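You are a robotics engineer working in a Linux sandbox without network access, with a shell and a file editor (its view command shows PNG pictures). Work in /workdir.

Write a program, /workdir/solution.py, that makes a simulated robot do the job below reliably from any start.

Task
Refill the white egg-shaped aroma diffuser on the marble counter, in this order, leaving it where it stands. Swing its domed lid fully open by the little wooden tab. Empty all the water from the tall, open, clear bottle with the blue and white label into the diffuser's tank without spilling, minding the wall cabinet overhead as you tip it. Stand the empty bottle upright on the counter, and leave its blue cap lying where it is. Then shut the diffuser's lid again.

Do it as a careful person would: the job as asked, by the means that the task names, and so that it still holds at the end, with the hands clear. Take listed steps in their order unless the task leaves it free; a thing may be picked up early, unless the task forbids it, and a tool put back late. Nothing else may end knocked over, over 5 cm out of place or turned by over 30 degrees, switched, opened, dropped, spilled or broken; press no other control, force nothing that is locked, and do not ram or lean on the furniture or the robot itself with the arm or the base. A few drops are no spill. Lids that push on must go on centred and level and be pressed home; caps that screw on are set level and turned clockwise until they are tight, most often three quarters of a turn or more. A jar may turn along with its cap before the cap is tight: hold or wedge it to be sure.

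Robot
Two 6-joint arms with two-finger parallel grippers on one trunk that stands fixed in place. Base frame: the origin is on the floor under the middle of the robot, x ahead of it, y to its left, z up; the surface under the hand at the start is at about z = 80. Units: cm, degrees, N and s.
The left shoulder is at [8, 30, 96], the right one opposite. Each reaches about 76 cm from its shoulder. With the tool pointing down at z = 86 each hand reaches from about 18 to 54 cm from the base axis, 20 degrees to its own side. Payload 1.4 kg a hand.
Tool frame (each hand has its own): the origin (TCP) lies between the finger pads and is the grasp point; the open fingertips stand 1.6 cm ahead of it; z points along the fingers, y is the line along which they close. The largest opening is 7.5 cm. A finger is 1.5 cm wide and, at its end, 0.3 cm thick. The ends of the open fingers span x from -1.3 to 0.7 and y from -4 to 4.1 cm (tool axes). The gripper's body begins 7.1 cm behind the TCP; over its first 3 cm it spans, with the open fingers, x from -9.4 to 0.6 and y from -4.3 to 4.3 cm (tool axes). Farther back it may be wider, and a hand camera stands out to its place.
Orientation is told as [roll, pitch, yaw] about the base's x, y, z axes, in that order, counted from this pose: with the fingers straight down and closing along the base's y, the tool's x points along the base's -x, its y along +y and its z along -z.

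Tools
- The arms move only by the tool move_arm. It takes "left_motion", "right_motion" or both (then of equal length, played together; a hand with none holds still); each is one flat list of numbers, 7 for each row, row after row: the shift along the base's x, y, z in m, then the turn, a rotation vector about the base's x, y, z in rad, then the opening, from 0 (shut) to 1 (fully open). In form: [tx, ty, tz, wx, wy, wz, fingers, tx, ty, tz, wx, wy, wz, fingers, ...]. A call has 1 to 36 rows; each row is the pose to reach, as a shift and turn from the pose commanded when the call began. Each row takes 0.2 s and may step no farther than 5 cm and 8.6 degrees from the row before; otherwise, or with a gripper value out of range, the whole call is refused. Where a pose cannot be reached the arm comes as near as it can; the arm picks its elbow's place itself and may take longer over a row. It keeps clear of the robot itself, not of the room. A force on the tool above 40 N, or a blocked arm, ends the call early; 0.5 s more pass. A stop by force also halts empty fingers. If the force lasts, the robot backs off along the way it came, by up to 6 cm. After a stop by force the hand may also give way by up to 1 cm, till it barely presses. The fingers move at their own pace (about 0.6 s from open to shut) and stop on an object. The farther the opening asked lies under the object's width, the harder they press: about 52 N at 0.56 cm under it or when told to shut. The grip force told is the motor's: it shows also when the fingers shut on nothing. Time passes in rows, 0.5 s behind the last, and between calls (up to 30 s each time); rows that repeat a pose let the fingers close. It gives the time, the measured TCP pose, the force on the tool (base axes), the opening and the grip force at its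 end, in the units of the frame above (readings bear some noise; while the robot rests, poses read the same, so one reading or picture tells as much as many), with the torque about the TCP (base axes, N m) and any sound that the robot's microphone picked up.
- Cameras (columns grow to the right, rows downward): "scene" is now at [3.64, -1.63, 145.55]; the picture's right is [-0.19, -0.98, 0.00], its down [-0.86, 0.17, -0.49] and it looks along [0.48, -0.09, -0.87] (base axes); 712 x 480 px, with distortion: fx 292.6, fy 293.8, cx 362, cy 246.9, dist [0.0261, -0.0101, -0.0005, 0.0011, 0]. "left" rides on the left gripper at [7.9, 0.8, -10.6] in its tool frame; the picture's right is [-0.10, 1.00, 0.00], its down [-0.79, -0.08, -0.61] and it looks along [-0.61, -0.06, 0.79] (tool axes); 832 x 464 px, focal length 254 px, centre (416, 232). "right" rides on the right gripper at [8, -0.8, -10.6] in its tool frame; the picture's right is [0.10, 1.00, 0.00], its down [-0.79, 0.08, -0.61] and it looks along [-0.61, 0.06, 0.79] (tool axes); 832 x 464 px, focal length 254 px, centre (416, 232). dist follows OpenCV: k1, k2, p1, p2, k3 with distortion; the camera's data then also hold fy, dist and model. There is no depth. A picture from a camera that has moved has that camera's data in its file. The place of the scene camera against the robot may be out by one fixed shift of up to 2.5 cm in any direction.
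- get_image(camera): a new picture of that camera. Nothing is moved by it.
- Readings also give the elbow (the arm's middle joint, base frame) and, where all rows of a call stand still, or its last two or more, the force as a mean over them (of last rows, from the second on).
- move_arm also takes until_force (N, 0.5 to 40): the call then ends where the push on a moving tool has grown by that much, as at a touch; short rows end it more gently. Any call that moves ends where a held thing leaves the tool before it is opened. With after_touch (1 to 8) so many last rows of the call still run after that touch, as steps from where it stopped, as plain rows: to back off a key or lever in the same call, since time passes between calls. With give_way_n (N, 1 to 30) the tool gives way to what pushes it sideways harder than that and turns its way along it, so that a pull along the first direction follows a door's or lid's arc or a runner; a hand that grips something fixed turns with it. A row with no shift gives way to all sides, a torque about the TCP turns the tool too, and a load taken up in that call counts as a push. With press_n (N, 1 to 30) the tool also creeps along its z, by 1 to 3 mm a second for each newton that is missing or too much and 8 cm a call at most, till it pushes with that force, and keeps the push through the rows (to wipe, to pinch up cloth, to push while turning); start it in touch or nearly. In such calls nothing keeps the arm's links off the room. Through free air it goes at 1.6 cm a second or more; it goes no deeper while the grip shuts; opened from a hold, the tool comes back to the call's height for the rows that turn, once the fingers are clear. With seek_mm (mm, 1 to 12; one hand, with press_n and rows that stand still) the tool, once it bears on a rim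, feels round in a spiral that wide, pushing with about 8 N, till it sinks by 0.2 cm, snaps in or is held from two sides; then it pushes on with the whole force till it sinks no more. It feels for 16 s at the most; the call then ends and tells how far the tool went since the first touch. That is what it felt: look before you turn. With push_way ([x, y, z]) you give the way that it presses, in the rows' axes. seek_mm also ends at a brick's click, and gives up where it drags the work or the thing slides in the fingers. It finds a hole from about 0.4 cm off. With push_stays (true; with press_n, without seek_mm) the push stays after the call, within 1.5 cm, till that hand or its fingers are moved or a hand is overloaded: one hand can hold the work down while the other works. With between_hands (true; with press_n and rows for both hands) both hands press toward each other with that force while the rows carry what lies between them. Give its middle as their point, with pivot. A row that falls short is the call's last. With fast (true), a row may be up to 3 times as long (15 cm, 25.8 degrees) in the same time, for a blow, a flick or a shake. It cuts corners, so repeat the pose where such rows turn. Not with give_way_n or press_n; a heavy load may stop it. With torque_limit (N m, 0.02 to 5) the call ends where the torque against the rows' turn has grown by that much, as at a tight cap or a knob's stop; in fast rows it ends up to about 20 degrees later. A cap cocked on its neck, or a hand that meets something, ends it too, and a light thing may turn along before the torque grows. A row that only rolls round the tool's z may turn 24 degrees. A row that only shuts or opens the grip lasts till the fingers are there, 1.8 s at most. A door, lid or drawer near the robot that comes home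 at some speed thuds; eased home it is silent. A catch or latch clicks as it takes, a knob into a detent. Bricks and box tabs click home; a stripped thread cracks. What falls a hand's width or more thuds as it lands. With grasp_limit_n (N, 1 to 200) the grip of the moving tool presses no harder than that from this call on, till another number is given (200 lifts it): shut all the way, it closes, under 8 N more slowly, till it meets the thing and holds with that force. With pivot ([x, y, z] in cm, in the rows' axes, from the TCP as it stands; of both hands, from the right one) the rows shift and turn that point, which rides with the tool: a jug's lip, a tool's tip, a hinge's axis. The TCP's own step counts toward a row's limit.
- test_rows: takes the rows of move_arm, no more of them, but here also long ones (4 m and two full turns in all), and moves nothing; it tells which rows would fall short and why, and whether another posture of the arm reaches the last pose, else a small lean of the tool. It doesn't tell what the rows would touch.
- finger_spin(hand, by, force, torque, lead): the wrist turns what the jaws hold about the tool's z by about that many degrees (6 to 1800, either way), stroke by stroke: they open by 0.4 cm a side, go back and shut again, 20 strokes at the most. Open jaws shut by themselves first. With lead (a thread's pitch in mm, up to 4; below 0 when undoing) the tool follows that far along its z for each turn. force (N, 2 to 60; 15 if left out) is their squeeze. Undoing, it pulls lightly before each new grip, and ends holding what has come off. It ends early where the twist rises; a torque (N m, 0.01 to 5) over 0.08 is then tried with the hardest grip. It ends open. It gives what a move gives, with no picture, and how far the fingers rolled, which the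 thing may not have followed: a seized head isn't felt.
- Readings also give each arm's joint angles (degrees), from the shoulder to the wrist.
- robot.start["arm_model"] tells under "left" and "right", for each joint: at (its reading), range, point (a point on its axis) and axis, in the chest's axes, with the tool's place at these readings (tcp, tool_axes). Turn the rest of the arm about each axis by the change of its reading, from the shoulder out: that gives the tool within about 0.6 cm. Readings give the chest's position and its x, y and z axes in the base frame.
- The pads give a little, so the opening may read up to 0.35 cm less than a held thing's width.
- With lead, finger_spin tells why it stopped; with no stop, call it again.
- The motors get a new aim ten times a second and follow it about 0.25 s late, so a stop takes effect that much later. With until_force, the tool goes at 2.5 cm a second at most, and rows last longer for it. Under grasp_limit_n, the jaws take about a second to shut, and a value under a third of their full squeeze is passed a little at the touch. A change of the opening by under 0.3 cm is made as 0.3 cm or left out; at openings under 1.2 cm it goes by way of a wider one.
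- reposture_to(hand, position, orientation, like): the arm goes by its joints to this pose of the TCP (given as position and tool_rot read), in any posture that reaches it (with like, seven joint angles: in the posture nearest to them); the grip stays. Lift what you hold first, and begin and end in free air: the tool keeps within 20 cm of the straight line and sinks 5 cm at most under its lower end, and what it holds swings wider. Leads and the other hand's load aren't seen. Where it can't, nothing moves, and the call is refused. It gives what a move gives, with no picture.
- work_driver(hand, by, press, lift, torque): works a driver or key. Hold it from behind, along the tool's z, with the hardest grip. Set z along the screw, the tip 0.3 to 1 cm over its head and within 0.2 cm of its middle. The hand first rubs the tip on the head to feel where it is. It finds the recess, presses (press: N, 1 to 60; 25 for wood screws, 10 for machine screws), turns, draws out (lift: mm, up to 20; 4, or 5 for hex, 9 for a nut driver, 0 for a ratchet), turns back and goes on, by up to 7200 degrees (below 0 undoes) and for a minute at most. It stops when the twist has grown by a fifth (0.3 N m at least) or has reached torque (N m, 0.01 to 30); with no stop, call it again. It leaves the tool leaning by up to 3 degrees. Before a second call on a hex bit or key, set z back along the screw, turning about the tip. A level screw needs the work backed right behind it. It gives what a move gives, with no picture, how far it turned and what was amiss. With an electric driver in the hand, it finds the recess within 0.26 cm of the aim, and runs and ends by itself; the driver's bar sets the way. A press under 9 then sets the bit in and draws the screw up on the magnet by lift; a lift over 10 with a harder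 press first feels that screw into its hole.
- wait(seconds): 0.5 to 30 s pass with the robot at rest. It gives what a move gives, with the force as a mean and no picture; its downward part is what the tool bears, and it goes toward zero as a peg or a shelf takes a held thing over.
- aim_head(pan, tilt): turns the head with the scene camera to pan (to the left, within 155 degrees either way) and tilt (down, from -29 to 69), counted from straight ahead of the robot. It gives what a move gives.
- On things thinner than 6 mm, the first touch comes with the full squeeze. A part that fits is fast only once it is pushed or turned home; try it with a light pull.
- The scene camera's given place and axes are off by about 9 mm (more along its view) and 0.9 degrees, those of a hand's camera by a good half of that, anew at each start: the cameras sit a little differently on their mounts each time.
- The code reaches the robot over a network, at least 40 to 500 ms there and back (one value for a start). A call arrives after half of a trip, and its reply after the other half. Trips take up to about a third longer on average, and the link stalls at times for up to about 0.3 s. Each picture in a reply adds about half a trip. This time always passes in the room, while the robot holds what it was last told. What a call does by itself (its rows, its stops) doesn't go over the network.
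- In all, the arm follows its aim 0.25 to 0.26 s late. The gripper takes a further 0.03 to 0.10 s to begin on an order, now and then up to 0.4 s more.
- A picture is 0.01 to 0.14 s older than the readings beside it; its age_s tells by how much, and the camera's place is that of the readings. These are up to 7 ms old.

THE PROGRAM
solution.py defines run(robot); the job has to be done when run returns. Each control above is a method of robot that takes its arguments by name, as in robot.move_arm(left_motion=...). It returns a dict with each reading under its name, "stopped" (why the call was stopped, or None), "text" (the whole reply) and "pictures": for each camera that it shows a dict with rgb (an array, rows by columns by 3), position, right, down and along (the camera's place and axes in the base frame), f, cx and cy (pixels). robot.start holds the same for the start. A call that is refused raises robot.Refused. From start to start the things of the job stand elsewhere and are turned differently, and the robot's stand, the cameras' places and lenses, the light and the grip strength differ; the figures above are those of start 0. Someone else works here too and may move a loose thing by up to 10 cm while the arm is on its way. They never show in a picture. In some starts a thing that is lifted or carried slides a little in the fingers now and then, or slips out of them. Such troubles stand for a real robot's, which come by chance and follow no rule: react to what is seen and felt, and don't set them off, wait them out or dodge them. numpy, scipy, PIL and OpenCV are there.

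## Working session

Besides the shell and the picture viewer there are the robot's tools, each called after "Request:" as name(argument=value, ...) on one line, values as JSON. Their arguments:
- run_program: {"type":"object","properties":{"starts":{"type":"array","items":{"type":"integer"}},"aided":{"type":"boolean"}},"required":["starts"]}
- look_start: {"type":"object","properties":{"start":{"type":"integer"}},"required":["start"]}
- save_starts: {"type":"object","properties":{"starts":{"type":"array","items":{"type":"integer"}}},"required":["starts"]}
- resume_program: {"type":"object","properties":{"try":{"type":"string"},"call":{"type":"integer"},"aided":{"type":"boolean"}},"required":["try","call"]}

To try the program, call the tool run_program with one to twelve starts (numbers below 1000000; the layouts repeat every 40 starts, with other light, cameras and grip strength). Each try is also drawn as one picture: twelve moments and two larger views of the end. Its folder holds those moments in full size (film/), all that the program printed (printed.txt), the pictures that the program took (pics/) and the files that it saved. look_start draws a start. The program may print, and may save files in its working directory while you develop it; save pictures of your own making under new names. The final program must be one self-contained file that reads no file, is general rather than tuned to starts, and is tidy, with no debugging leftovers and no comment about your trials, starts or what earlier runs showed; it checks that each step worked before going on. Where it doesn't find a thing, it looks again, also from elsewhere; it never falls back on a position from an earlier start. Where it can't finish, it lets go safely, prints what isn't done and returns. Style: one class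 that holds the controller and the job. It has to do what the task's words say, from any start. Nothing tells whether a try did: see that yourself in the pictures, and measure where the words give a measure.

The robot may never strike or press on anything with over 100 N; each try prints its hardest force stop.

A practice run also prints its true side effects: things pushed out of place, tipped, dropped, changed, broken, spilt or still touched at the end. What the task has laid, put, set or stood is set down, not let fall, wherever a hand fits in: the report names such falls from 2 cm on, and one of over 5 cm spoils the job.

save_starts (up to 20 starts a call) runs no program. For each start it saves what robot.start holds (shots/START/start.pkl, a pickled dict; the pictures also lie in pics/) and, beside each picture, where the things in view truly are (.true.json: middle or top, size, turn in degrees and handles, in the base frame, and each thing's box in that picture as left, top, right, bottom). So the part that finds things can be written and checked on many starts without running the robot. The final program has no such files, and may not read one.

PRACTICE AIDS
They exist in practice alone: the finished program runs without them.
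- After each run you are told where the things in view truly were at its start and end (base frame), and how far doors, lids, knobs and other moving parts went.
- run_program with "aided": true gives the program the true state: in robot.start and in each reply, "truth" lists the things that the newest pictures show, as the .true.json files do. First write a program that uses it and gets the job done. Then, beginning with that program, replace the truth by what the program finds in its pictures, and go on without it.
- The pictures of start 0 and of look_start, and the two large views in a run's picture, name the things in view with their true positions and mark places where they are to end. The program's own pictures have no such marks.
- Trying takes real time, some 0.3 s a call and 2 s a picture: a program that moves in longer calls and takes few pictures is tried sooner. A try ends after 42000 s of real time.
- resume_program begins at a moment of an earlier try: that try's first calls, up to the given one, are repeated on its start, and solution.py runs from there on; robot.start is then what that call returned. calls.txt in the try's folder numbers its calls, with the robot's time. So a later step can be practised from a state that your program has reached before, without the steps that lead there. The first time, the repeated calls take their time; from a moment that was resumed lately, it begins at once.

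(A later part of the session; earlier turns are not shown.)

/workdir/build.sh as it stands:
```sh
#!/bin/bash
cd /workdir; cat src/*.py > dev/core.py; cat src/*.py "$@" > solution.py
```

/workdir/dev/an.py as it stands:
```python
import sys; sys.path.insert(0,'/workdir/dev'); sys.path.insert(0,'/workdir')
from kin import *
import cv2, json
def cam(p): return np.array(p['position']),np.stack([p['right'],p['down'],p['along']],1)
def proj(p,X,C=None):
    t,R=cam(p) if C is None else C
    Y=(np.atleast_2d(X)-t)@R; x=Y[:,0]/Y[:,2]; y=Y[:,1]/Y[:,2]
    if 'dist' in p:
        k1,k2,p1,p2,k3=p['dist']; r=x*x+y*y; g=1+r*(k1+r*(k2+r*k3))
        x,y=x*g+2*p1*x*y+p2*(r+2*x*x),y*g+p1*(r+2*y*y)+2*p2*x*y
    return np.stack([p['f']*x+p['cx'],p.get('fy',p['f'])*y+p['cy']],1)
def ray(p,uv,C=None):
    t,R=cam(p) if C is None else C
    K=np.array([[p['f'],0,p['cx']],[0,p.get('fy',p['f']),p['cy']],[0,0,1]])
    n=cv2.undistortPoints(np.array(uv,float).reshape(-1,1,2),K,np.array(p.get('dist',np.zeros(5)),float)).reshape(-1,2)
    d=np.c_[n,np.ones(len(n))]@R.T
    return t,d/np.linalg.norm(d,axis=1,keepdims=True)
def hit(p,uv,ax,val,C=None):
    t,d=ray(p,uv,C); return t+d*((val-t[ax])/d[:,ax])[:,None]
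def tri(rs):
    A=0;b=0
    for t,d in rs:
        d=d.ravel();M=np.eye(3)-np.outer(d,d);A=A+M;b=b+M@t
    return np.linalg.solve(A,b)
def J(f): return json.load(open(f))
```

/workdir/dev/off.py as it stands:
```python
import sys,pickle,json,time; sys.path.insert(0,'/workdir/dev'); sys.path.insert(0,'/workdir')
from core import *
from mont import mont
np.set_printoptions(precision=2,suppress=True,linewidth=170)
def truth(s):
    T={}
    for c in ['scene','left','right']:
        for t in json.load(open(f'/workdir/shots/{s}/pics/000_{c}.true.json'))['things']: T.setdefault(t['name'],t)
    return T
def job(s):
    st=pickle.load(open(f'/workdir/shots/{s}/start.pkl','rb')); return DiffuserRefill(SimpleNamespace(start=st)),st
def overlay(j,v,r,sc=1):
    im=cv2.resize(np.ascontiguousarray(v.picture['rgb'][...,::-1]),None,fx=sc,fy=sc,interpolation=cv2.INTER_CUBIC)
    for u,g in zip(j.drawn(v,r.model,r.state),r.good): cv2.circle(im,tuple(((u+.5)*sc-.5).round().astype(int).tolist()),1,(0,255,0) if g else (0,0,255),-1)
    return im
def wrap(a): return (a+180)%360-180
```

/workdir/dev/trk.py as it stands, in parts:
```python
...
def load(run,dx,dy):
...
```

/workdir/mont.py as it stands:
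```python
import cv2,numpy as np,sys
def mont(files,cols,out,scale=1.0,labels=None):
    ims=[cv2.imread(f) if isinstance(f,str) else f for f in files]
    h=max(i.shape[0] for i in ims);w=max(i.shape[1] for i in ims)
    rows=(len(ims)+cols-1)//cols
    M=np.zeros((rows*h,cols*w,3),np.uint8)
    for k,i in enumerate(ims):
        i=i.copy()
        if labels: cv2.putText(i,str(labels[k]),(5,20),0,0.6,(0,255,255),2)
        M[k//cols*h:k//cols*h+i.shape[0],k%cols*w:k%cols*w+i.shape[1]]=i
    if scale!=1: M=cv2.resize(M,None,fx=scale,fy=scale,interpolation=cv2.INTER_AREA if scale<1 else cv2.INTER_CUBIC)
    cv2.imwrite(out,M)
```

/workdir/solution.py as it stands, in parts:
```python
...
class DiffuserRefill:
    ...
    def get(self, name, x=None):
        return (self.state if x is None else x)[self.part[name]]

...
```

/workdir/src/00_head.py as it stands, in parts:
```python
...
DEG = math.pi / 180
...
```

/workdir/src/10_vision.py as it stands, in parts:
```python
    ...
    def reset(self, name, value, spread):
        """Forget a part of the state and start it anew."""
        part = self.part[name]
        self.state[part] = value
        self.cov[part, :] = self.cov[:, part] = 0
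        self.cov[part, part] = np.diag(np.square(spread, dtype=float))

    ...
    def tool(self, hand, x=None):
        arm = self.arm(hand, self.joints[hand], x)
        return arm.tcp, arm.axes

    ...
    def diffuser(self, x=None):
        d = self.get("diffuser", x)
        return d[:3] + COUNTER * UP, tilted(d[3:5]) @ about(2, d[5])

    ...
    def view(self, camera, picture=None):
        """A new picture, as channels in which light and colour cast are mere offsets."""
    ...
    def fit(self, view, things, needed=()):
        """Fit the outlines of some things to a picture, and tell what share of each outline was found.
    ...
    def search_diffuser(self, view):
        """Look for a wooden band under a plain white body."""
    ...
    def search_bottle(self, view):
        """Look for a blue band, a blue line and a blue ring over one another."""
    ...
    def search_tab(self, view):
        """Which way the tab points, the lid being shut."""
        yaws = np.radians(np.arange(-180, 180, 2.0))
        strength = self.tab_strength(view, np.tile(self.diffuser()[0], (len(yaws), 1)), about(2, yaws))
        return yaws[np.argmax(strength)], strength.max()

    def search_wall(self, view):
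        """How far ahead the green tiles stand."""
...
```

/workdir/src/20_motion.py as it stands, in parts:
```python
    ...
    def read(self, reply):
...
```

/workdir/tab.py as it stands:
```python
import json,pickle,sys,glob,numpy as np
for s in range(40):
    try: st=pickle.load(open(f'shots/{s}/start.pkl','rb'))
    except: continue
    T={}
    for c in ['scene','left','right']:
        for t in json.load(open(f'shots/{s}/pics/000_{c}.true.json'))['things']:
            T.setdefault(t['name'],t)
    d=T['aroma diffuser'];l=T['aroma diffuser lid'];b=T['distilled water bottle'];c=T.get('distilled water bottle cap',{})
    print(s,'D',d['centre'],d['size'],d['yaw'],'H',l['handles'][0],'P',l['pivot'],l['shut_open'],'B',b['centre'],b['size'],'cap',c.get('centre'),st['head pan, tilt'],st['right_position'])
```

```bash
cd /workdir && python3 tab.py | cut -c1-220 && cat shots/23/pics/000_scene.true.json | python3 -c "
import json,sys
d=json.load(sys.stdin)
for t in d['things']: print(t)
" && sed -n 1,25p dev/trk.py && ls runs runs/004_start26
```

```text
0 D [54.4, -24.3, 85.5] [12.4, 12.4, 11.0] -37.0 H [51.1, -28.6, 91.5] P [57.3, -20.5, 91.1] [0.0, 105.0] B [56.5, -8.5, 89.4] [6.8, 6.8, 18.8] cap [33.0, -20.0, 80.8] [-11.2, 60.9] [39.64, -30.25, 88.42]
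1 D [68.6, -16.1, 85.5] [12.4, 12.4, 11.0] 156.0 H [70.8, -11.1, 91.5] P [66.7, -20.5, 91.1] [0.0, 105.0] B [47.4, -13.7, 89.4] [6.8, 6.8, 18.8] cap [28.0, -25.0, 80.8] [-29.4, 49.0] [39.68, -30.01, 88.46]
2 D [56.3, -16.0, 85.5] [12.4, 12.4, 11.0] -157.0 H [54.2, -11.0, 91.5] P [58.1, -20.4, 91.1] [0.0, 105.0] B [32.0, -11.4, 89.4] [6.8, 6.8, 18.8] cap [33.0, -20.0, 80.8] [-19.2, 55.9] [39.82, -30.23, 88.47]
3 D [49.2, -12.8, 85.5] [12.4, 12.4, 11.0] -59.0 H [44.6, -15.6, 91.5] P [53.3, -10.3, 91.1] [0.0, 105.0] B [35.6, 1.2, 89.4] [6.8, 6.8, 18.8] cap [28.0, -15.0, 80.8] [-26.8, 64.5] [39.75, -30.22, 88.46]
4 D [67.0, -9.3, 85.5] [12.4, 12.4, 11.0] -152.0 H [64.5, -4.5, 91.5] P [69.2, -13.6, 91.1] [0.0, 105.0] B [40.3, -12.0, 89.4] [6.8, 6.8, 18.8] cap [33.0, -20.0, 80.8] [-34.0, 52.0] [39.75, -30.1, 88.43]
5 D [68.8, -10.8, 85.5] [12.4, 12.4, 11.0] 22.0 H [70.8, -15.8, 91.5] P [67.0, -6.3, 91.1] [0.0, 105.0] B [52.8, -15.2, 89.4] [6.8, 6.8, 18.8] cap [33.0, -20.0, 80.8] [-22.5, 44.6] [39.59, -29.78, 88.41]
6 D [61.3, -9.5, 85.5] [12.4, 12.4, 11.0] 167.0 H [62.5, -4.2, 91.5] P [60.3, -14.2, 91.1] [0.0, 105.0] B [43.8, -4.2, 89.4] [6.8, 6.8, 18.8] cap [28.0, -15.0, 80.8] [-28.7, 47.2] [39.75, -29.79, 88.38]
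7 D [67.6, -10.0, 85.5] [12.4, 12.4, 11.0] -6.0 H [67.1, -15.4, 91.5] P [68.1, -5.2, 91.1] [0.0, 105.0] B [47.9, 0.1, 89.4] [6.8, 6.8, 18.8] cap [28.0, -15.0, 80.8] [-30.5, 49.5] [39.79, -30.33, 88.42]
8 D [60.2, -7.2, 85.5] [12.4, 12.4, 11.0] -82.0 H [54.9, -7.9, 91.5] P [65.0, -6.6, 91.1] [0.0, 105.0] B [41.3, -14.8, 89.4] [6.8, 6.8, 18.8] cap [28.0, -15.0, 80.8] [-17.5, 54.4] [39.76, -29.97, 88.47]
9 D [58.1, -16.4, 85.5] [12.4, 12.4, 11.0] -68.0 H [53.1, -18.4, 91.5] P [62.6, -14.6, 91.1] [0.0, 105.0] B [42.2, -25.5, 89.4] [6.8, 6.8, 18.8] cap [28.0, -25.0, 80.8] [-41.4, 56.8] [49.72, -30.22, 87.72]
10 D [71.2, -9.5, 85.5] [12.4, 12.4, 11.0] 14.0 H [72.5, -14.7, 91.5] P [70.0, -4.8, 91.1] [0.0, 105.0] B [39.6, -4.6, 89.4] [6.8, 6.8, 18.8] cap [33.0, -20.0, 80.8] [-13.5, 46.6] [39.86, -30.02, 88.46]
11 D [65.8, -13.9, 85.5] [12.4, 12.4, 11.0] 126.0 H [70.2, -10.7, 91.5] P [61.9, -16.7, 91.1] [0.0, 105.0] B [36.1, -1.0, 89.4] [6.8, 6.8, 18.8] cap [28.0, -15.0, 80.8] [-28.6, 56.2] [39.69, -30.07, 88.42]
12 D [57.9, -23.6, 85.5] [12.4, 12.4, 11.0] 67.0 H [62.8, -25.7, 91.5] P [53.5, -21.6, 91.1] [0.0, 105.0] B [43.3, -18.8, 89.4] [6.8, 6.8, 18.8] cap [33.0, -20.0, 80.8] [-41.8, 56.2] [39.81, -29.91, 88.42]
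13 D [72.9, -20.5, 85.5] [12.4, 12.4, 11.0] -124.0 H [68.4, -17.5, 91.5] P [76.9, -23.2, 91.1] [0.0, 105.0] B [44.2, -17.1, 89.4] [6.8, 6.8, 18.8] cap [33.0, -20.0, 80.8] [8.3, 53.9] [39.72, -29.76, 88.42]
14 D [57.2, -14.9, 85.5] [12.4, 12.4, 11.0] -96.0 H [51.8, -14.4, 91.5] P [62.0, -15.4, 91.1] [0.0, 105.0] B [32.8, -5.0, 89.4] [6.8, 6.8, 18.8] cap [28.0, -15.0, 80.8] [-35.6, 52.7] [39.76, -29.67, 88.43]
15 D [68.9, -20.3, 85.5] [12.4, 12.4, 11.0] -172.0 H [68.2, -15.0, 91.5] P [69.6, -25.1, 91.1] [0.0, 105.0] B [35.0, -7.3, 89.4] [6.8, 6.8, 18.8] cap [33.0, -20.0, 80.8] [-23.8, 50.5] [39.77, -30.04, 88.49]
16 D [67.3, -13.6, 85.5] [12.4, 12.4, 11.0] 10.0 H [68.2, -18.9, 91.5] P [66.5, -8.9, 91.1] [0.0, 105.0] B [35.9, -18.7, 89.4] [6.8, 6.8, 18.8] cap [28.0, -20.0, 80.8] [-14.6, 47.7] [39.75, -30.19, 88.46]
17 D [57.2, -7.7, 85.5] [12.4, 12.4, 11.0] 9.0 H [58.1, -13.0, 91.5] P [56.4, -3.0, 91.1] [0.0, 105.0] B [41.6, -8.0, 89.4] [6.8, 6.8, 18.8] cap [28.0, -10.0, 80.8] [-9.0, 49.1] [30.87, -29.81, 88.5]
18 D [71.8, -6.0, 85.5] [12.4, 12.4, 11.0] 2.0 H [72.0, -11.4, 91.5] P [71.6, -1.2, 91.1] [0.0, 105.0] B [36.2, -10.8, 89.4] [6.8, 6.8, 18.8] cap [33.0, -20.0, 80.8] [-26.8, 49.2] [39.78, -30.04, 88.5]
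19 D [55.6, -7.3, 85.5] [12.4, 12.4, 11.0] 102.0 H [60.9, -6.2, 91.5] P [50.9, -8.3, 91.1] [0.0, 105.0] B [40.7, -8.5, 89.4] [6.8, 6.8, 18.8] cap [28.0, -15.0, 80.8] [-24.6, 45.5] [39.66, -29.95, 88.47]
20 D [67.1, -7.5, 85.5] [12.4, 12.4, 11.0] -12.0 H [66.0, -12.8, 91.5] P [68.1, -2.8, 91.1] [0.0, 105.0] B [51.7, -7.9, 89.4] [6.8, 6.8, 18.8] cap [33.0, -20.0, 80.8] [-19.6, 58.5] [39.73, -30.03, 88.44]
21 D [64.2, -8.2, 85.5] [12.4, 12.4, 11.0] -38.0 H [60.9, -12.5, 91.5] P [67.1, -4.4, 91.1] [0.0, 105.0] B [41.3, -7.9, 89.4] [6.8, 6.8, 18.8] cap [28.0, -15.0, 80.8] [-29.5, 49.5] [39.68, -29.77, 88.39]
22 D [65.0, -13.1, 85.5] [12.4, 12.4, 11.0] -105.0 H [59.8, -11.7, 91.5] P [69.6, -14.3, 91.1] [0.0, 105.0] B [38.0, -12.4, 89.4] [6.8, 6.8, 18.8] cap [33.0, -20.0, 80.8] [-14.7, 44.9] [39.75, -30.0, 88.43]
23 D [55.5, -9.6, 85.5] [12.4, 12.4, 11.0] 0.0 H [55.5, -15.0, 91.5] P [55.5, -4.8, 91.1] [0.0, 105.0] B [39.9, -6.4, 89.4] [6.8, 6.8, 18.8] cap [28.0, -15.0, 80.8] [-24.5, 57.7] [39.69, -30.09, 88.47]
24 D [64.4, -11.3, 85.5] [12.4, 12.4, 11.0] 50.0 H [68.5, -14.8, 91.5] P [60.7, -8.2, 91.1] [0.0, 105.0] B [42.6, -17.9, 89.4] [6.8, 6.8, 18.8] cap [28.0, -20.0, 80.8] [-16.6, 51.0] [39.77, -30.08, 88.47]
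25 D [62.1, -15.1, 85.5] [12.4, 12.4, 11.0] 31.0 H [64.9, -19.7, 91.5] P [59.6, -11.0, 91.1] [0.0, 105.0] B [43.6, -14.4, 89.4] [6.8, 6.8, 18.8] cap [28.0, -15.0, 80.8] [-39.7, 57.9] [39.73, -30.32, 88.43]
26 D [48.3, -16.5, 85.5] [12.4, 12.4, 11.0] -80.0 H [43.0, -17.4, 91.5] P [53.0, -15.7, 91.1] [0.0, 105.0] B [45.7, -3.6, 89.4] [6.8, 6.8, 18.8] cap [28.0, -15.0, 80.8] [-38.6, 63.3] [39.79, -30.27, 88.43]
27 D [59.3, -18.2, 85.7] [12.4, 12.4, 11.0] 101.0 H [64.9, -17.1, 91.5] P [54.8, -19.1, 91.5] [0.0, 105.0] B [29.8, -9.9, 89.4] [6.8, 6.8, 18.8] cap [33.0, -20.0, 80.8] [-15.6, 50.5] [39.62, -30.05, 88.43]
28 D [66.8, -7.7, 85.5] [12.4, 12.4, 11.0] 163.0 H [68.4, -2.5, 91.5] P [65.4, -12.3, 91.1] [0.0, 105.0] B [35.4, -15.4, 89.4] [6.8, 6.8, 18.8] cap [28.0, -15.0, 80.8] [-33.1, 48.3] [39.73, -30.23, 88.43]
29 D [67.0, -7.4, 85.5] [12.4, 12.4, 11.0] 8.0 H [67.8, -12.7, 91.5] P [66.3, -2.6, 91.1] [0.0, 105.0] B [43.1, -15.6, 89.4] [6.8, 6.8, 18.8] cap [28.0, -15.0, 80.8] [-17.7, 51.3] [39.81, -30.0, 88.48]
30 D [53.9, -19.8, 85.5] [12.4, 12.4, 11.0] -20.0 H [52.0, -24.9, 91.5] P [55.6, -15.3, 91.1] [0.0, 105.0] B [39.2, -8.2, 89.4] [6.8, 6.8, 18.8] cap [33.0, -20.0, 80.8] [-32.7, 60.9] [39.62, -29.95, 88.42]
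31 D [61.1, -9.2, 85.5] [12.4, 12.4, 11.0] -82.0 H [55.8, -9.9, 91.5] P [65.9, -8.6, 91.1] [0.0, 105.0] B [37.2, -11.9, 89.4] [6.8, 6.8, 18.8] cap [28.0, -15.0, 80.8] [-28.7, 61.1] [39.92, -30.1, 88.46]
32 D [59.6, -15.6, 85.5] [12.4, 12.4, 11.0] -90.0 H [54.2, -15.6, 91.5] P [64.4, -15.6, 91.1] [0.0, 105.0] B [34.0, -7.8, 89.4] [6.8, 6.8, 18.8] cap [33.0, -20.0, 80.8] [-11.8, 52.4] [39.67, -30.07, 88.46]
33 D [63.4, -10.2, 85.5] [12.4, 12.4, 11.0] 103.0 H [68.7, -8.9, 91.5] P [58.7, -11.3, 91.1] [0.0, 105.0] B [39.6, -14.1, 89.4] [6.8, 6.8, 18.8] cap [28.0, -15.0, 80.8] [-17.1, 55.5] [39.58, -30.2, 88.44]
34 D [63.5, -9.1, 85.5] [12.4, 12.4, 11.0] -112.0 H [58.5, -7.1, 91.5] P [68.0, -10.9, 91.1] [0.0, 105.0] B [45.8, -12.6, 89.4] [6.8, 6.8, 18.8] cap [33.0, -20.0, 80.8] [-36.4, 52.0] [39.77, -30.04, 88.45]
35 D [67.7, -10.6, 85.5] [12.4, 12.4, 11.0] -136.0 H [64.0, -6.7, 91.5] P [71.0, -14.1, 91.1] [0.0, 105.0] B [36.5, -13.7, 89.4] [6.8, 6.8, 18.8] cap [28.0, -15.0, 80.8] [-18.5, 52.6] [39.75, -30.31, 88.47]
36 D [67.0, -9.9, 85.5] [12.4, 12.4, 11.0] -8.0 H [66.2, -15.2, 91.5] P [67.7, -5.1, 91.1] [0.0, 105.0] B [38.6, -11.0, 89.4] [6.8, 6.8, 18.8] cap [33.0, -20.0, 80.8] [-26.7, 46.9] [39.84, -30.21, 88.45]
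37 D [63.4, -10.9, 85.5] [12.4, 12.4, 11.0] -79.0 H [58.1, -12.0, 91.5] P [68.1, -10.0, 91.1] [0.0, 105.0] B [36.6, -9.3, 89.4] [6.8, 6.8, 18.8] cap [28.0, -15.0, 80.8] [-13.2, 42.9] [39.76, -29.75, 88.44]
38 D [59.0, -13.2, 85.7] [12.4, 12.4, 11.0] 145.0 H [62.2, -8.5, 91.5] P [56.3, -16.8, 91.5] [0.0, 105.0] B [35.9, -12.5, 89.4] [6.8, 6.8, 18.8] cap [28.0, -15.0, 80.8] [-14.3, 49.6] [39.68, -30.29, 88.43]
39 D [54.7, -9.0, 85.5] [12.4, 12.4, 11.0] 14.0 H [56.0, -14.2, 91.5] P [53.5, -4.3, 91.1] [0.0, 105.0] B [42.7, 4.1, 89.4] [6.8, 6.8, 18.8] cap [28.0, -10.0, 80.8] [-18.0, 58.0] [30.56, -29.79, 88.46]
{'name': 'aroma diffuser lid', 'centre': [55.5, -9.7, 92.0], 'handles': [[55.5, -15.0, 91.5]], 'moves': 'turns', 'axis': [-1.0, 0.0, 0.0], 'pivot': [55.5, -4.8, 91.1], 'now': -0.0, 'shut_open': [0.0, 105.0], 'box': [271, 183, 314, 212]}
{'name': 'distilled water bottle', 'centre': [39.9, -6.4, 89.4], 'size': [6.8, 6.8, 18.8], 'yaw': 159.0, 'tilt': 0, 'foot_top_z': [80.0, 98.8], 'box': [280, 224, 320, 286]}
{'name': 'aroma diffuser', 'centre': [55.5, -9.6, 85.5], 'size': [12.4, 12.4, 11.0], 'yaw': 0.0, 'tilt': 0, 'foot_top_z': [80.0, 91.0], 'box': [272, 193, 320, 239]}
{'name': 'body lotion bottle', 'centre': [45.0, -41.5, 88.7], 'size': [6.8, 4.8, 17.4], 'yaw': -100.0, 'tilt': 0, 'foot_top_z': [80.0, 97.4], 'box': [410, 160, 439, 218]}
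{'name': 'body lotion bottle pump', 'centre': [44.2, -41.4, 99.7], 'moves': 'slides', 'axis': [0.0, 0.0, -1.0], 'now': -0.0, 'shut_open': [0.0, 1.4], 'box': [425, 150, 439, 170]}
{'name': 'straightener arm', 'centre': [40.2, 11.5, 85.1], 'moves': 'turns', 'axis': [0.0, 1.0, 0.0], 'pivot': [52.0, 11.5, 83.0], 'now': 9.0, 'shut_open': [0.0, 9.0], 'box': [211, 254, 241, 339]}
{'name': 'hair straightener', 'centre': [42.3, 11.5, 82.1], 'size': [3.2, 26.5, 3.4], 'yaw': -90.0, 'tilt': 0, 'foot_top_z': [80.4, 83.8], 'box': [210, 244, 250, 348]}
{'name': 'heat mat', 'centre': [42.0, 11.5, 80.2], 'size': [12.0, 30.0, 0.4], 'yaw': -90.0, 'tilt': 0, 'foot_top_z': [80.0, 80.4], 'box': [195, 239, 274, 369]}
{'name': 'distilled water bottle cap', 'centre': [28.0, -15.0, 80.8], 'size': [3.4, 3.4, 1.6], 'yaw': 90.0, 'tilt': 0, 'foot_top_z': [80.0, 81.6], 'box': [351, 291, 365, 307]}
{'name': 'hair dryer', 'centre': [53.5, 46.5, 83.4], 'size': [17.5, 19.6, 8.4], 'yaw': -99.0, 'tilt': 8, 'foot_top_z': [77.7, 89.0], 'box': [-6, 285, 102, 365]}
{'name': 'make-up brush', 'centre': [59.8, -41.7, 87.4], 'size': [16.1, 1.6, 1.6], 'yaw': -169.0, 'tilt': 80, 'foot_top_z': [80.0, 94.9]}
{'name': 'straightener key', 'centre': [53.0, 11.5, 84.1], 'moves': 'slides', 'axis': [0.0, 0.0, -1.0], 'now': -0.0, 'shut_open': [0.0, 0.3], 'box': [213, 249, 220, 254]}
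{'name': 'brush pot', 'centre': [61.0, -40.5, 84.8], 'size': [7.6, 7.6, 9.5], 'yaw': 90.0, 'tilt': 0, 'foot_top_z': [80.0, 89.5]}
{'name': 'pegs drawer', 'centre': [42.0, -26.5, 63.9], 'handles': [[20.0, -26.5, 66.1]], 'moves': 'slides', 'axis': [-1.0, 0.0, 0.0], 'now': 0.0, 'shut_open': [0.0, 39.0], 'box': [321, 290, 468, 365]}
{'name': 'hair spray can', 'centre': [65.0, -28.5, 89.8], 'size': [4.8, 4.8, 19.7], 'yaw': -95.0, 'tilt': 0, 'foot_top_z': [80.0, 99.7], 'box': [334, 130, 355, 187]}
{'name': 'face cloths drawer', 'centre': [42.0, 23.5, 63.9], 'handles': [[20.0, 23.5, 66.1]], 'moves': 'slides', 'axis': [-1.0, 0.0, 0.0], 'now': 0.0, 'shut_open': [0.0, 39.0], 'box': [107, 362, 322, 466]}
from an import *
from scipy.ndimage import map_coordinates
from scipy.optimize import least_squares
SH=dict(bbr=5.8,b0z=1.2,b0r=6.1,b1r=5.9,b1z=3.,b2r=5.5,b2z=3.6, e0r=5.3,e1r=5.55,e2r=5.4,e3r=4.7,d1r=4.2,d2r=3.2,d3r=1.9,top=15.4,
        t0=4.2,t1=5.8,tw=1.1,tz=11.5,th=.2, br=3.39,z0=2.45,z1=4.1,z2=11.4,rr=1.51,rz=17.3)
def ring(r,z,n=32):
    a=np.arange(n)*2*np.pi/n; return np.c_[r*np.cos(a),r*np.sin(a),np.full(n,z)]
def parts(s):
    base=np.vstack([ring(s['bbr'],0),ring(s['b0r'],s['b0z']),ring(s['b1r'],s['b1z']),ring(s['b2r'],s['b2z'])])
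    h=s['top']-11
    egg=np.vstack([ring(s['e0r'],s['b2z']),ring(s['e1r'],5.5),ring(s['e2r'],8.3),ring(s['e3r'],11),ring(s['d1r'],11+.4*h),ring(s['d2r'],11+.72*h),ring(s['d3r'],11+.92*h),ring(.3,s['top'])])
    tab=np.array([[x,y,s['tz']+z] for x in(s['t0'],s['t1']) for y in(-s['tw'],s['tw']) for z in(-s['th'],s['th'])])
    return base,egg,tab
def chans(p):
    im=cv2.GaussianBlur(p['rgb'].astype(np.float32),(0,0),.7)
    p['c']=np.log((im[...,0]+12)/(im[...,2]+12)); p['l']=np.log(im.mean(2)+12); p['g']=np.log((im[...,1]+12)/(im[...,0]+12))
    p['dark']=cv2.dilate(((im.max(2)<75)&(np.abs(p['c']-np.median(p['c']))<.45)).astype(np.uint8),np.ones((5,5)))
def outline(p,C,V,sp=5):
    "control points as (i,j,t) on hull edges"
    Y=(V-C[0])@C[1]
    if Y[:,2].min()<1.5: return np.zeros(0,int),np.zeros(0,int),np.zeros(0),None
    u=proj(p,V,C).astype(np.float32); i=cv2.convexHull(u,returnPoints=False).ravel(); j=np.roll(i,-1)
    ln=np.linalg.norm(u[j]-u[i],axis=1); cs=np.r_[0,np.cumsum(ln)]; n=min(int(cs[-1]/sp),150)
    s=(np.arange(n)+.5)*cs[-1]/n; k=np.searchsorted(cs,s)-1
    return i[k],j[k],(s-cs[k])/ln[k],u[i]
runs:
003_start0
004_start2
004_start26
004_start30
005_start22

runs/004_start26:
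calls.txt
film
film.png
log.pkl
pics
printed.txt
solution.py
```

View /workdir/start0/pics/000_scene.png

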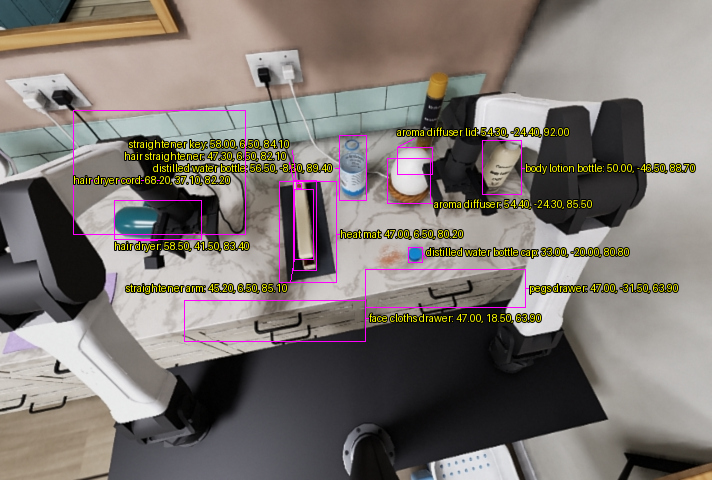

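```bash
cd /workdir && cat dev/an.py && sed -n 95,118p dev/trk.py && tail -40 runs/004_start26/solution.py && python3 - <<'E'
import pickle
L=pickle.load(open('/workdir/runs/004_start26/log.pkl','rb'))
for t,r,c in L[:12]: print(t,list(r.keys())[:8],list(r.get('pictures',{}).keys()))
E
```

```text
import sys; sys.path.insert(0,'/workdir/dev'); sys.path.insert(0,'/workdir')
from kin import *
import cv2, json
def cam(p): return np.array(p['position']),np.stack([p['right'],p['down'],p['along']],1)
def proj(p,X,C=None):
    t,R=cam(p) if C is None else C
    Y=(np.atleast_2d(X)-t)@R; x=Y[:,0]/Y[:,2]; y=Y[:,1]/Y[:,2]
    if 'dist' in p:
        k1,k2,p1,p2,k3=p['dist']; r=x*x+y*y; g=1+r*(k1+r*(k2+r*k3))
        x,y=x*g+2*p1*x*y+p2*(r+2*x*x),y*g+p1*(r+2*y*y)+2*p2*x*y
    return np.stack([p['f']*x+p['cx'],p.get('fy',p['f'])*y+p['cy']],1)
def ray(p,uv,C=None):
    t,R=cam(p) if C is None else C
    K=np.array([[p['f'],0,p['cx']],[0,p.get('fy',p['f']),p['cy']],[0,0,1]])
    n=cv2.undistortPoints(np.array(uv,float).reshape(-1,1,2),K,np.array(p.get('dist',np.zeros(5)),float)).reshape(-1,2)
    d=np.c_[n,np.ones(len(n))]@R.T
    return t,d/np.linalg.norm(d,axis=1,keepdims=True)
def hit(p,uv,ax,val,C=None):
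    t,d=ray(p,uv,C); return t+d*((val-t[ax])/d[:,ax])[:,None]
def tri(rs):
    A=0;b=0
    for t,d in rs:
        d=d.ravel();M=np.eye(3)-np.outer(d,d);A=A+M;b=b+M@t
    return np.linalg.solve(A,b)
def J(f): return json.load(open(f))
def track(p,C,s,W,rngs=(10,8,6,4,3)):
    V=world(s,W); C0=cam(p)
    for rg in rngs:
        M=measure(p,C,s,W,rg)
        x=least_squares(lambda x:np.r_[resid(p,moved(C,x),V,M),(C[0]+x[:3]-C0[0])/1.,x[3:]*10],np.zeros(6),loss='cauchy',f_scale=rg/3,x_scale=[1,1,1,.03,.03,.03]).x
        C=moved(C,x)
    return C,M
def draw(p,C,s,W,M=None,sc=1):
    im=cv2.resize(p['rgb'][...,::-1].copy(),None,fx=sc,fy=sc,interpolation=cv2.INTER_CUBIC); i,j,t,kind,part=controls(p,C,s,W); u,n=locate(p,C,world(s,W),i,j,t)
    for a in u[np.abs(u).max(1)<2000]: cv2.circle(im,tuple(((a+.5)*sc-.5).round().astype(int)),1,(0,0,255),-1)
    if M:
        for a in M['m']: cv2.circle(im,tuple(((a+.5)*sc-.5).round().astype(int)),1,(0,255,0),-1)
    return im
def load(run,dx,dy):
    L=pickle.load(open(run+'/log.pkl','rb')); out=[]; T={}
    for tag,rep,cmd in L:
        for t in rep.get('truth',[]): T.setdefault(t['name'],t)
    l=T['aroma diffuser lid']; h=np.array(l['handles'][0])-l['pivot']
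    W=dict(D=np.r_[T['aroma diffuser']['centre'][:2],80],B=np.r_[T['distilled water bottle']['centre'][:2],80],yaw=math.radians(T['aroma diffuser']['yaw']-90),wall=79.3+dx,tile=95.,y0=-45+dy)
    for tag,rep,cmd in L:
        if tag=='move': last=rep
        if tag=='pic' and 'right' in rep['pictures']:
            p=dict(rep['pictures']['right']); p['q']=jq(last,'right'); p['qc']=ik('right',*cmd['right']); p['last']=last; chans(p); out.append(p)
    return out,W
    sg=1 if h=='right' else -1
    a,j2,j3,j4,j5,j6=np.radians(q); A=rz(sg*a)
    p=np.array([2.,0,0])+L1*ry(j2)[:,2]+L2*ry(j2+j3-BEND)[:,2]+L3*ry(j2+j3+j4)[:,2]
    R=ry(j2+j3+j4)@rx(sg*(j5-math.pi/2))@rz(sg*j6)
    return A@(p+L4*R[:,2]+OFF*R[:,0])+[6,-30*sg,96],A@R
def okq(q,m=2): return q is not None and np.all(q>np.degrees(LIM[:,0])+m) and np.all(q<np.degrees(LIM[:,1])-m)
def jq(rep,h): return np.delete(np.array(rep[h+'_joint angles']),2)
def things(rep):
    t=rep['truth']; out={}
    if isinstance(t,dict) and 'things' in t: t=t['things']
    if isinstance(t,dict):
        t=[x for v in t.values() for x in (v['things'] if isinstance(v,dict) else v)]
    for x in t: out.setdefault(x['name'],x)
    return out
BODY=np.array([[0,0,2],[0,4,2],[0,-4,2],[9.5,0,-10.6],[8,0,-12],[0,7,-7],[0,-7,-7],[-9,7,-8],[-9,-7,-8],[-4,0,-17]])
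def run(robot):
    d=Dev(robot); print(str(robot.start['truth'])[:300])
    T=things(robot.start); D=np.array(T['aroma diffuser']['centre']); B=np.array(T['distilled water bottle']['centre'])
    rng=np.random.default_rng(1)
    p,R=d.pose('right'); d.go('right',p+[0,0,10],R); d.go('right',[p[0],p[1],110],toolR(0,55))
    qs=[]
    while len(qs)<22:
        R=toolR(rng.uniform(-30,90),rng.uniform(15,85),rng.uniform(-100,100)); p=rng.uniform([32,-35,100],[66,5,116])
        q=ik('right',p,R)
        if not okq(q,6) or q[2]<25: continue
        P=p+BODY@R.T
        if P[:,2].min()<104 or P[:,2].max()>124: continue
        c=p+R@[8,-.8,-10.5]; Rc=R@np.array([[.1,.995,0],[-.788,.078,-.611],[-.608,.06,.792]]).T
        ok=True
        for X in (D,B-[0,0,4]):
            Y=(X-c)@Rc; u=Y[:2]/Y[2]*254
            ok&=Y[2]>5 and abs(u[0])<300 and -190<u[1]<(-40 if abs(u[0])<220 else 120)
        if ok: qs.append(q)
    cur=ik('right',*d.cmd['right'])
    while qs:
        k=int(np.argmin([np.abs(q-cur).sum() for q in qs])); q=qs.pop(k)
        path=[fk('right',cur+(q-cur)*t) for t in np.linspace(0,1,9)[1:]]
        if min((p+BODY@R.T)[:,2].min() for p,R in path)<103: continue
        d.path('right',path,hold=2); cur=q; d.pic('right')
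    d.save()
move ['stopped', 'text', 'clock', 'left_position', 'left_tool_rot', 'left_contact_force', 'left_torque', 'left_gripper_width'] []
move ['stopped', 'text', 'clock', 'left_position', 'left_tool_rot', 'left_contact_force', 'left_torque', 'left_gripper_width'] []
move ['stopped', 'text', 'clock', 'left_position', 'left_tool_rot', 'left_contact_force', 'left_mean force', 'left_torque'] []
pic ['stopped', 'text', 'taken', 'truth', 'pictures'] ['right']
move ['stopped', 'text', 'clock', 'left_position', 'left_tool_rot', 'left_contact_force', 'left_mean force', 'left_torque'] []
pic ['stopped', 'text', 'taken', 'truth', 'pictures'] ['right']
move ['stopped', 'text', 'clock', 'left_position', 'left_tool_rot', 'left_contact_force', 'left_mean force', 'left_torque'] []
pic ['stopped', 'text', 'taken', 'truth', 'pictures'] ['right']
move ['stopped', 'text', 'clock', 'left_position', 'left_tool_rot', 'left_contact_force', 'left_mean force', 'left_torque'] []
pic ['stopped', 'text', 'taken', 'truth', 'pictures'] ['right']
move ['stopped', 'text', 'clock', 'left_position', 'left_tool_rot', 'left_contact_force', 'left_mean force', 'left_torque'] []
pic ['stopped', 'text', 'taken', 'truth', 'pictures'] ['right']
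```

```bash
cd /workdir && cat > dev/o2.py <<'E'
from off import *
for s in (26,2,30):
    j,st=job(s); T=truth(s); v=j.view('scene',st['pictures']['scene'])
    d,sd=j.search_diffuser(v); b,sb=j.search_bottle(v); w,sw=j.search_wall(v)
    j.reset('diffuser',[*d,0,0,0,0],[3,3,.1,.014,.014,.3]); j.reset('bottle',[*b,0,0,0],[3,3,.03,.003,.003]); j.reset('wall',w,[4])
    y,sy=j.search_tab(v); j.state[j.part['diffuser']][5]=y
    r=j.fit(v,('diffuser','bottle','wall'))
    L=pickle.load(open(f'/workdir/runs/004_start{s}/log.pkl','rb')); ims=[]
    for tag,rep,cmd in L:
        if tag=='move': j.read(rep)
        if tag=='pic' and 'right' in rep['pictures']:
            t0=time.time(); v=j.view('right',rep['pictures']['right']); before=j.state.copy()
            r=j.fit(v,('diffuser','bottle','wall'),('diffuser',))
            def rel(x):
                t,R=j.tool('right',x); return (j.diffuser(x)[0]+[0,0,11]-t)@R
            print(s,r.ok,'D',j.get('diffuser')[:3]-[*T['aroma diffuser']['centre'][:2],0],'%d'%wrap(j.get('diffuser')[5]/DEG-T['aroma diffuser']['yaw']+90),'B',j.get('bottle')[:2]-T['distilled water bottle']['centre'][:2],
              'sh',np.array([r.share[k] for k in('diffuser','tab','bottle','tiles','fingers')]),'innov',rel(r.state)-rel(before),'%.1fs'%(time.time()-t0))
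            ims.append(overlay(j,v,r))
    print(j.get('right joints')/DEG,j.get('right base'),j.get('right mount'),j.get('wall'))
    mont(ims[:6],2,f'/workdir/v/o2_{s}.png')
E
./build.sh && python3 dev/o2.py
```

```text
26 True D [ 0.4  -0.15 -0.02] 0 B [ 0.42 -0.06] sh [0.96 1.   0.96 0.92 1.  ] innov [ 0.35  0.39 -0.2 ] 0.4s
26 True D [ 0.15 -0.19 -0.03] 0 B [ 0.2  -0.11] sh [0.92 1.   0.92 0.93 0.78] innov [-0.05  0.41 -0.09] 0.3s
26 True D [ 0.15 -0.07 -0.03] 0 B [0.18 0.01] sh [0.91 1.   0.88 1.   0.97] innov [ 0.07 -0.12  0.11] 0.3s
26 True D [ 0.14 -0.03 -0.02] 0 B [0.2  0.04] sh [0.82 1.   0.86 1.   0.95] innov [0.   0.02 0.03] 0.3s
26 True D [ 0.11  0.03 -0.02] 0 B [0.17 0.09] sh [0.71 1.   0.83 1.   1.  ] innov [0.15 0.13 0.14] 0.3s
26 True D [ 0.16  0.01 -0.01] 0 B [0.22 0.07] sh [0.8  1.   0.91 1.   0.82] innov [-0.22  0.05 -0.19] 0.3s
26 True D [ 0.19  0.01 -0.02] 0 B [0.24 0.06] sh [0.9  1.   0.93 1.   0.93] innov [0.11 0.01 0.21] 0.3s
26 True D [ 0.25  0.01 -0.03] 0 B [0.3  0.07] sh [0.86 1.   0.92 1.   0.9 ] innov [-0.13 -0.2  -0.02] 0.3s
26 True D [ 0.29  0.01 -0.02] 0 B [0.34 0.07] sh [0.86 1.   0.91 0.93 1.  ] innov [ 0.07 -0.23  0.08] 0.4s
26 True D [ 0.26  0.01 -0.02] 0 B [0.3  0.06] sh [0.84 1.   0.89 1.   0.95] innov [-0.14  0.12  0.03] 0.3s
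26 True D [ 0.26  0.02 -0.  ] 0 B [0.29 0.07] sh [0.88 0.91 0.85 0.9  0.85] innov [-0.07  0.05 -0.08] 0.4s
26 True D [0.27 0.02 0.  ] 0 B [0.28 0.07] sh [0.69 0.62 0.87 0.87 0.97] innov [-0.07 -0.06  0.01] 0.4s
26 True D [ 0.26  0.03 -0.  ] 0 B [0.27 0.08] sh [0.81 0.92 0.92 0.95 0.93] innov [-0.    0.1  -0.04] 0.3s
26 True D [ 0.28  0.04 -0.01] 0 B [0.28 0.08] sh [0.87 0.95 0.87 0.86 0.93] innov [ 0.06  0.08 -0.  ] 0.3s
26 True D [ 0.27  0.05 -0.01] 0 B [0.26 0.09] sh [0.9  0.96 0.88 0.89 0.93] innov [-0.04 -0.08  0.07] 0.3s
26 True D [ 0.26  0.06 -0.02] 0 B [0.25 0.11] sh [0.83 0.88 0.88 0.92 0.88] innov [-0.06  0.06  0.02] 0.3s
26 True D [ 0.27  0.06 -0.02] 0 B [0.25 0.11] sh [0.76 0.89 0.89 0.85 0.97] innov [ 0.2 -0.1  0. ] 0.3s
26 True D [ 0.26  0.05 -0.02] 0 B [0.22 0.1 ] sh [0.83 1.   0.82 1.   1.  ] innov [-0.25 -0.19  0.13] 0.4s
26 True D [ 0.26  0.04 -0.02] 0 B [0.22 0.09] sh [0.83 0.96 0.83 0.94 0.93] innov [-0.05  0.09 -0.1 ] 0.4s
26 True D [ 0.22  0.03 -0.02] 0 B [0.19 0.08] sh [0.73 1.   0.93 0.82 0.97] innov [-0.01  0.02 -0.18] 0.4s
26 True D [ 0.22  0.03 -0.02] 0 B [0.19 0.08] sh [0.86 1.   0.92 1.   0.75] innov [-0.14 -0.04  0.21] 0.4s
26 True D [ 0.21  0.01 -0.02] 0 B [0.19 0.06] sh [0.74 1.   0.94 1.   0.65] innov [ 0.08  0.19 -0.12] 0.3s
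[-0.13  1.15  0.88  1.29 -0.64  4.01] [ 0.79 -0.44  0.32  0.   -0.02] [ 0.23  0.27  0.03 -0.   -0.    0.01] [75.14]
2 True D [ 0.61  0.46 -0.02] 0 B [ 0.33 -0.06] sh [1.   1.   0.92 0.   0.9 ] innov [-1.33  1.29 -1.87] 0.3s
2 True D [ 0.41  0.34 -0.02] -1 B [ 0.15 -0.09] sh [0.97 1.   0.83 0.   0.95] innov [-0.2   0.16 -0.05] 0.2s
2 True D [ 0.37  0.26 -0.03] -1 B [ 0.12 -0.09] sh [0.95 0.92 0.81 0.05 0.97] innov [0.22 0.13 0.09] 0.2s
2 True D [ 0.35  0.32 -0.04] -1 B [ 0.1  -0.03] sh [0.95 1.   0.76 0.   0.82] innov [-0.01 -0.07 -0.06] 0.3s
2 True D [ 0.33  0.29 -0.03] -1 B [ 0.1  -0.05] sh [0.99 1.   0.5  0.   0.9 ] innov [0.15 0.01 0.11] 0.3s
2 True D [ 0.26  0.24 -0.02] 0 B [ 0.08 -0.09] sh [0.91 0.95 0.77 0.   0.9 ] innov [ 0.04 -0.07  0.03] 0.3s
2 True D [0.19 0.24 0.  ] 0 B [ 0.05 -0.09] sh [0.93 1.   0.83 0.08 0.88] innov [-0.03  0.08 -0.11] 0.3s
2 True D [0.13 0.24 0.  ] 0 B [ 0.01 -0.07] sh [0.94 0.95 0.74 0.   0.75] innov [-0.27  0.17  0.07] 0.3s
2 True D [ 0.13  0.27 -0.01] 0 B [ 0.01 -0.03] sh [0.95 1.   0.79 0.   0.78] innov [0.07 0.03 0.07] 0.3s
2 True D [0.16 0.28 0.  ] 0 B [ 0.04 -0.02] sh [0.94 0.82 0.94 0.   0.88] innov [-0.06 -0.12 -0.05] 0.3s
2 True D [0.18 0.29 0.  ] 0 B [ 0.06 -0.01] sh [0.83 0.22 0.87 0.   0.78] innov [-0.11 -0.03  0.01] 0.3s
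2 True D [ 0.16  0.26 -0.  ] 0 B [ 0.06 -0.03] sh [0.77 0.   0.91 0.   0.68] innov [ 0.15 -0.03 -0.05] 0.3s
2 True D [0.16 0.25 0.  ] 0 B [ 0.07 -0.02] sh [0.79 0.   0.88 0.   0.78] innov [-0.06 -0.02 -0.02] 0.3s
2 True D [0.14 0.26 0.01] 0 B [ 0.05 -0.03] sh [0.96 0.96 0.86 0.05 0.82] innov [-0.14  0.02  0.09] 0.2s
2 True D [0.14 0.27 0.01] 0 B [ 0.05 -0.02] sh [0.91 1.   0.92 0.05 0.95] innov [0.08 0.02 0.01] 0.3s
2 True D [0.11 0.28 0.01] 0 B [ 0.01 -0.04] sh [0.95 1.   0.91 0.   0.95] innov [ 0.12 -0.07 -0.02] 0.3s
2 True D [0.09 0.28 0.01] 0 B [-0.02 -0.07] sh [0.9  0.43 0.93 0.06 0.93] innov [-0.08 -0.07 -0.06] 0.3s
2 True D [ 0.06  0.32 -0.01] 0 B [-0.06 -0.1 ] sh [0.92 1.   0.92 0.38 0.75] innov [-0.17  0.08  0.02] 0.3s
2 True D [ 0.03  0.29 -0.04] 0 B [-0.09 -0.13] sh [0.82 1.   0.93 0.32 0.97] innov [ 0.22 -0.19 -0.01] 0.3s
2 True D [ 0.02  0.32 -0.05] 0 B [-0.11 -0.15] sh [0.91 0.93 0.89 0.38 0.93] innov [-0.12 -0.1  -0.05] 0.3s
2 True D [ 0.02  0.31 -0.05] 0 B [-0.1  -0.14] sh [0.88 1.   0.78 0.   0.82] innov [0.07 0.12 0.05] 0.3s
2 True D [ 0.02  0.3  -0.05] 0 B [-0.1  -0.15] sh [0.95 0.96 0.34 0.   0.97] innov [-0.11 -0.    0.09] 0.3s
[ 1.39  0.08  0.56  3.08  1.39 -0.73] [ 1.46 -0.38  0.32 -0.01 -0.  ] [-0.33 -0.18  0.4  -0.    0.01 -0.  ] [76.53]
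30 True D [ 0.21 -0.37 -0.  ] -1 B [ 0.31 -0.26] sh [0.94 1.   0.94 0.92 0.97] innov [1.33 0.3  0.49] 0.4s
30 True D [ 0.09 -0.38  0.  ] -1 B [ 0.15 -0.31] sh [0.96 1.   0.92 1.   0.88] innov [ 0.14  0.09 -0.04] 0.3s
30 True D [ 0.21 -0.11  0.  ] -1 B [ 0.21 -0.09] sh [0.95 1.   0.91 0.93 1.  ] innov [-0.31 -0.23 -0.03] 0.3s
30 True D [ 0.23 -0.08  0.01] -1 B [ 0.22 -0.06] sh [0.92 1.   0.9  0.92 1.  ] innov [ 0.11 -0.04  0.11] 0.3s
30 True D [ 0.26 -0.    0.01] -1 B [0.24 0.01] sh [0.95 1.   0.94 0.95 1.  ] innov [0.1  0.03 0.1 ] 0.3s
30 True D [ 0.26 -0.04  0.02] -1 B [ 0.26 -0.02] sh [0.95 1.   0.96 0.92 0.97] innov [-0.06 -0.05 -0.07] 0.4s
30 True D [0.35 0.   0.01] 0 B [ 0.33 -0.  ] sh [0.94 1.   0.93 1.   0.8 ] innov [-0.23  0.02  0.11] 0.4s
30 True D [0.35 0.01 0.01] 0 B [0.33 0.  ] sh [0.95 1.   0.97 0.96 0.95] innov [ 0.26  0.12 -0.02] 0.4s
30 True D [0.37 0.08 0.01] 0 B [0.34 0.04] sh [0.93 1.   0.91 1.   0.8 ] innov [-0.24  0.04  0.06] 0.4s
30 True D [0.33 0.13 0.02] 0 B [0.28 0.06] sh [0.85 1.   0.84 0.91 0.95] innov [ 0.31 -0.05 -0.06] 0.4s
30 True D [0.37 0.11 0.02] 0 B [0.32 0.04] sh [0.86 1.   0.87 0.9  0.93] innov [ 0.04 -0.06  0.  ] 0.4s
30 True D [0.36 0.09 0.02] 0 B [0.3  0.03] sh [0.87 0.95 0.86 0.94 0.95] innov [ 0.09 -0.1  -0.03] 0.3s
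30 True D [0.36 0.09 0.02] 0 B [0.3  0.03] sh [0.84 1.   0.97 0.94 0.97] innov [-0.04  0.1  -0.01] 0.3s
30 True D [0.34 0.09 0.02] 0 B [0.27 0.02] sh [0.87 1.   0.95 0.97 1.  ] innov [ 0.01 -0.05  0.06] 0.4s
30 True D [0.34 0.09 0.02] 0 B [0.27 0.03] sh [0.86 1.   0.95 0.94 0.95] innov [-0.01 -0.05  0.01] 0.4s
30 True D [0.35 0.08 0.03] 0 B [0.28 0.02] sh [0.92 1.   0.93 0.84 0.95] innov [-0.18  0.02 -0.05] 0.4s
30 True D [0.33 0.1  0.03] 0 B [0.26 0.02] sh [0.82 0.95 0.89 1.   0.97] innov [-0.04 -0.04 -0.09] 0.4s
30 True D [0.33 0.11 0.04] 0 B [0.27 0.03] sh [0.83 0.86 0.85 1.   0.88] innov [ 0.04  0.01 -0.03] 0.4s
30 True D [0.32 0.11 0.04] 0 B [0.26 0.03] sh [0.93 1.   0.89 0.92 0.95] innov [ 0.08  0.   -0.04] 0.3s
30 True D [0.31 0.12 0.03] 0 B [0.25 0.05] sh [0.93 0.   0.93 1.   0.97] innov [-0.02 -0.06 -0.01] 0.4s
30 True D [0.32 0.12 0.04] 0 B [0.27 0.05] sh [0.87 1.   0.93 1.   0.95] innov [-0.07 -0.13  0.14] 0.3s
30 True D [0.33 0.13 0.04] 0 B [0.28 0.05] sh [0.72 0.62 0.94 1.   0.95] innov [0.09 0.1  0.1 ] 0.3s
[-0.49  0.42  0.15 -1.79 -2.    1.64] [-0.59 -0.42  0.18 -0.   -0.01] [ 0.32  0.7  -0.03  0.    0.   -0.01] [80.38]
```

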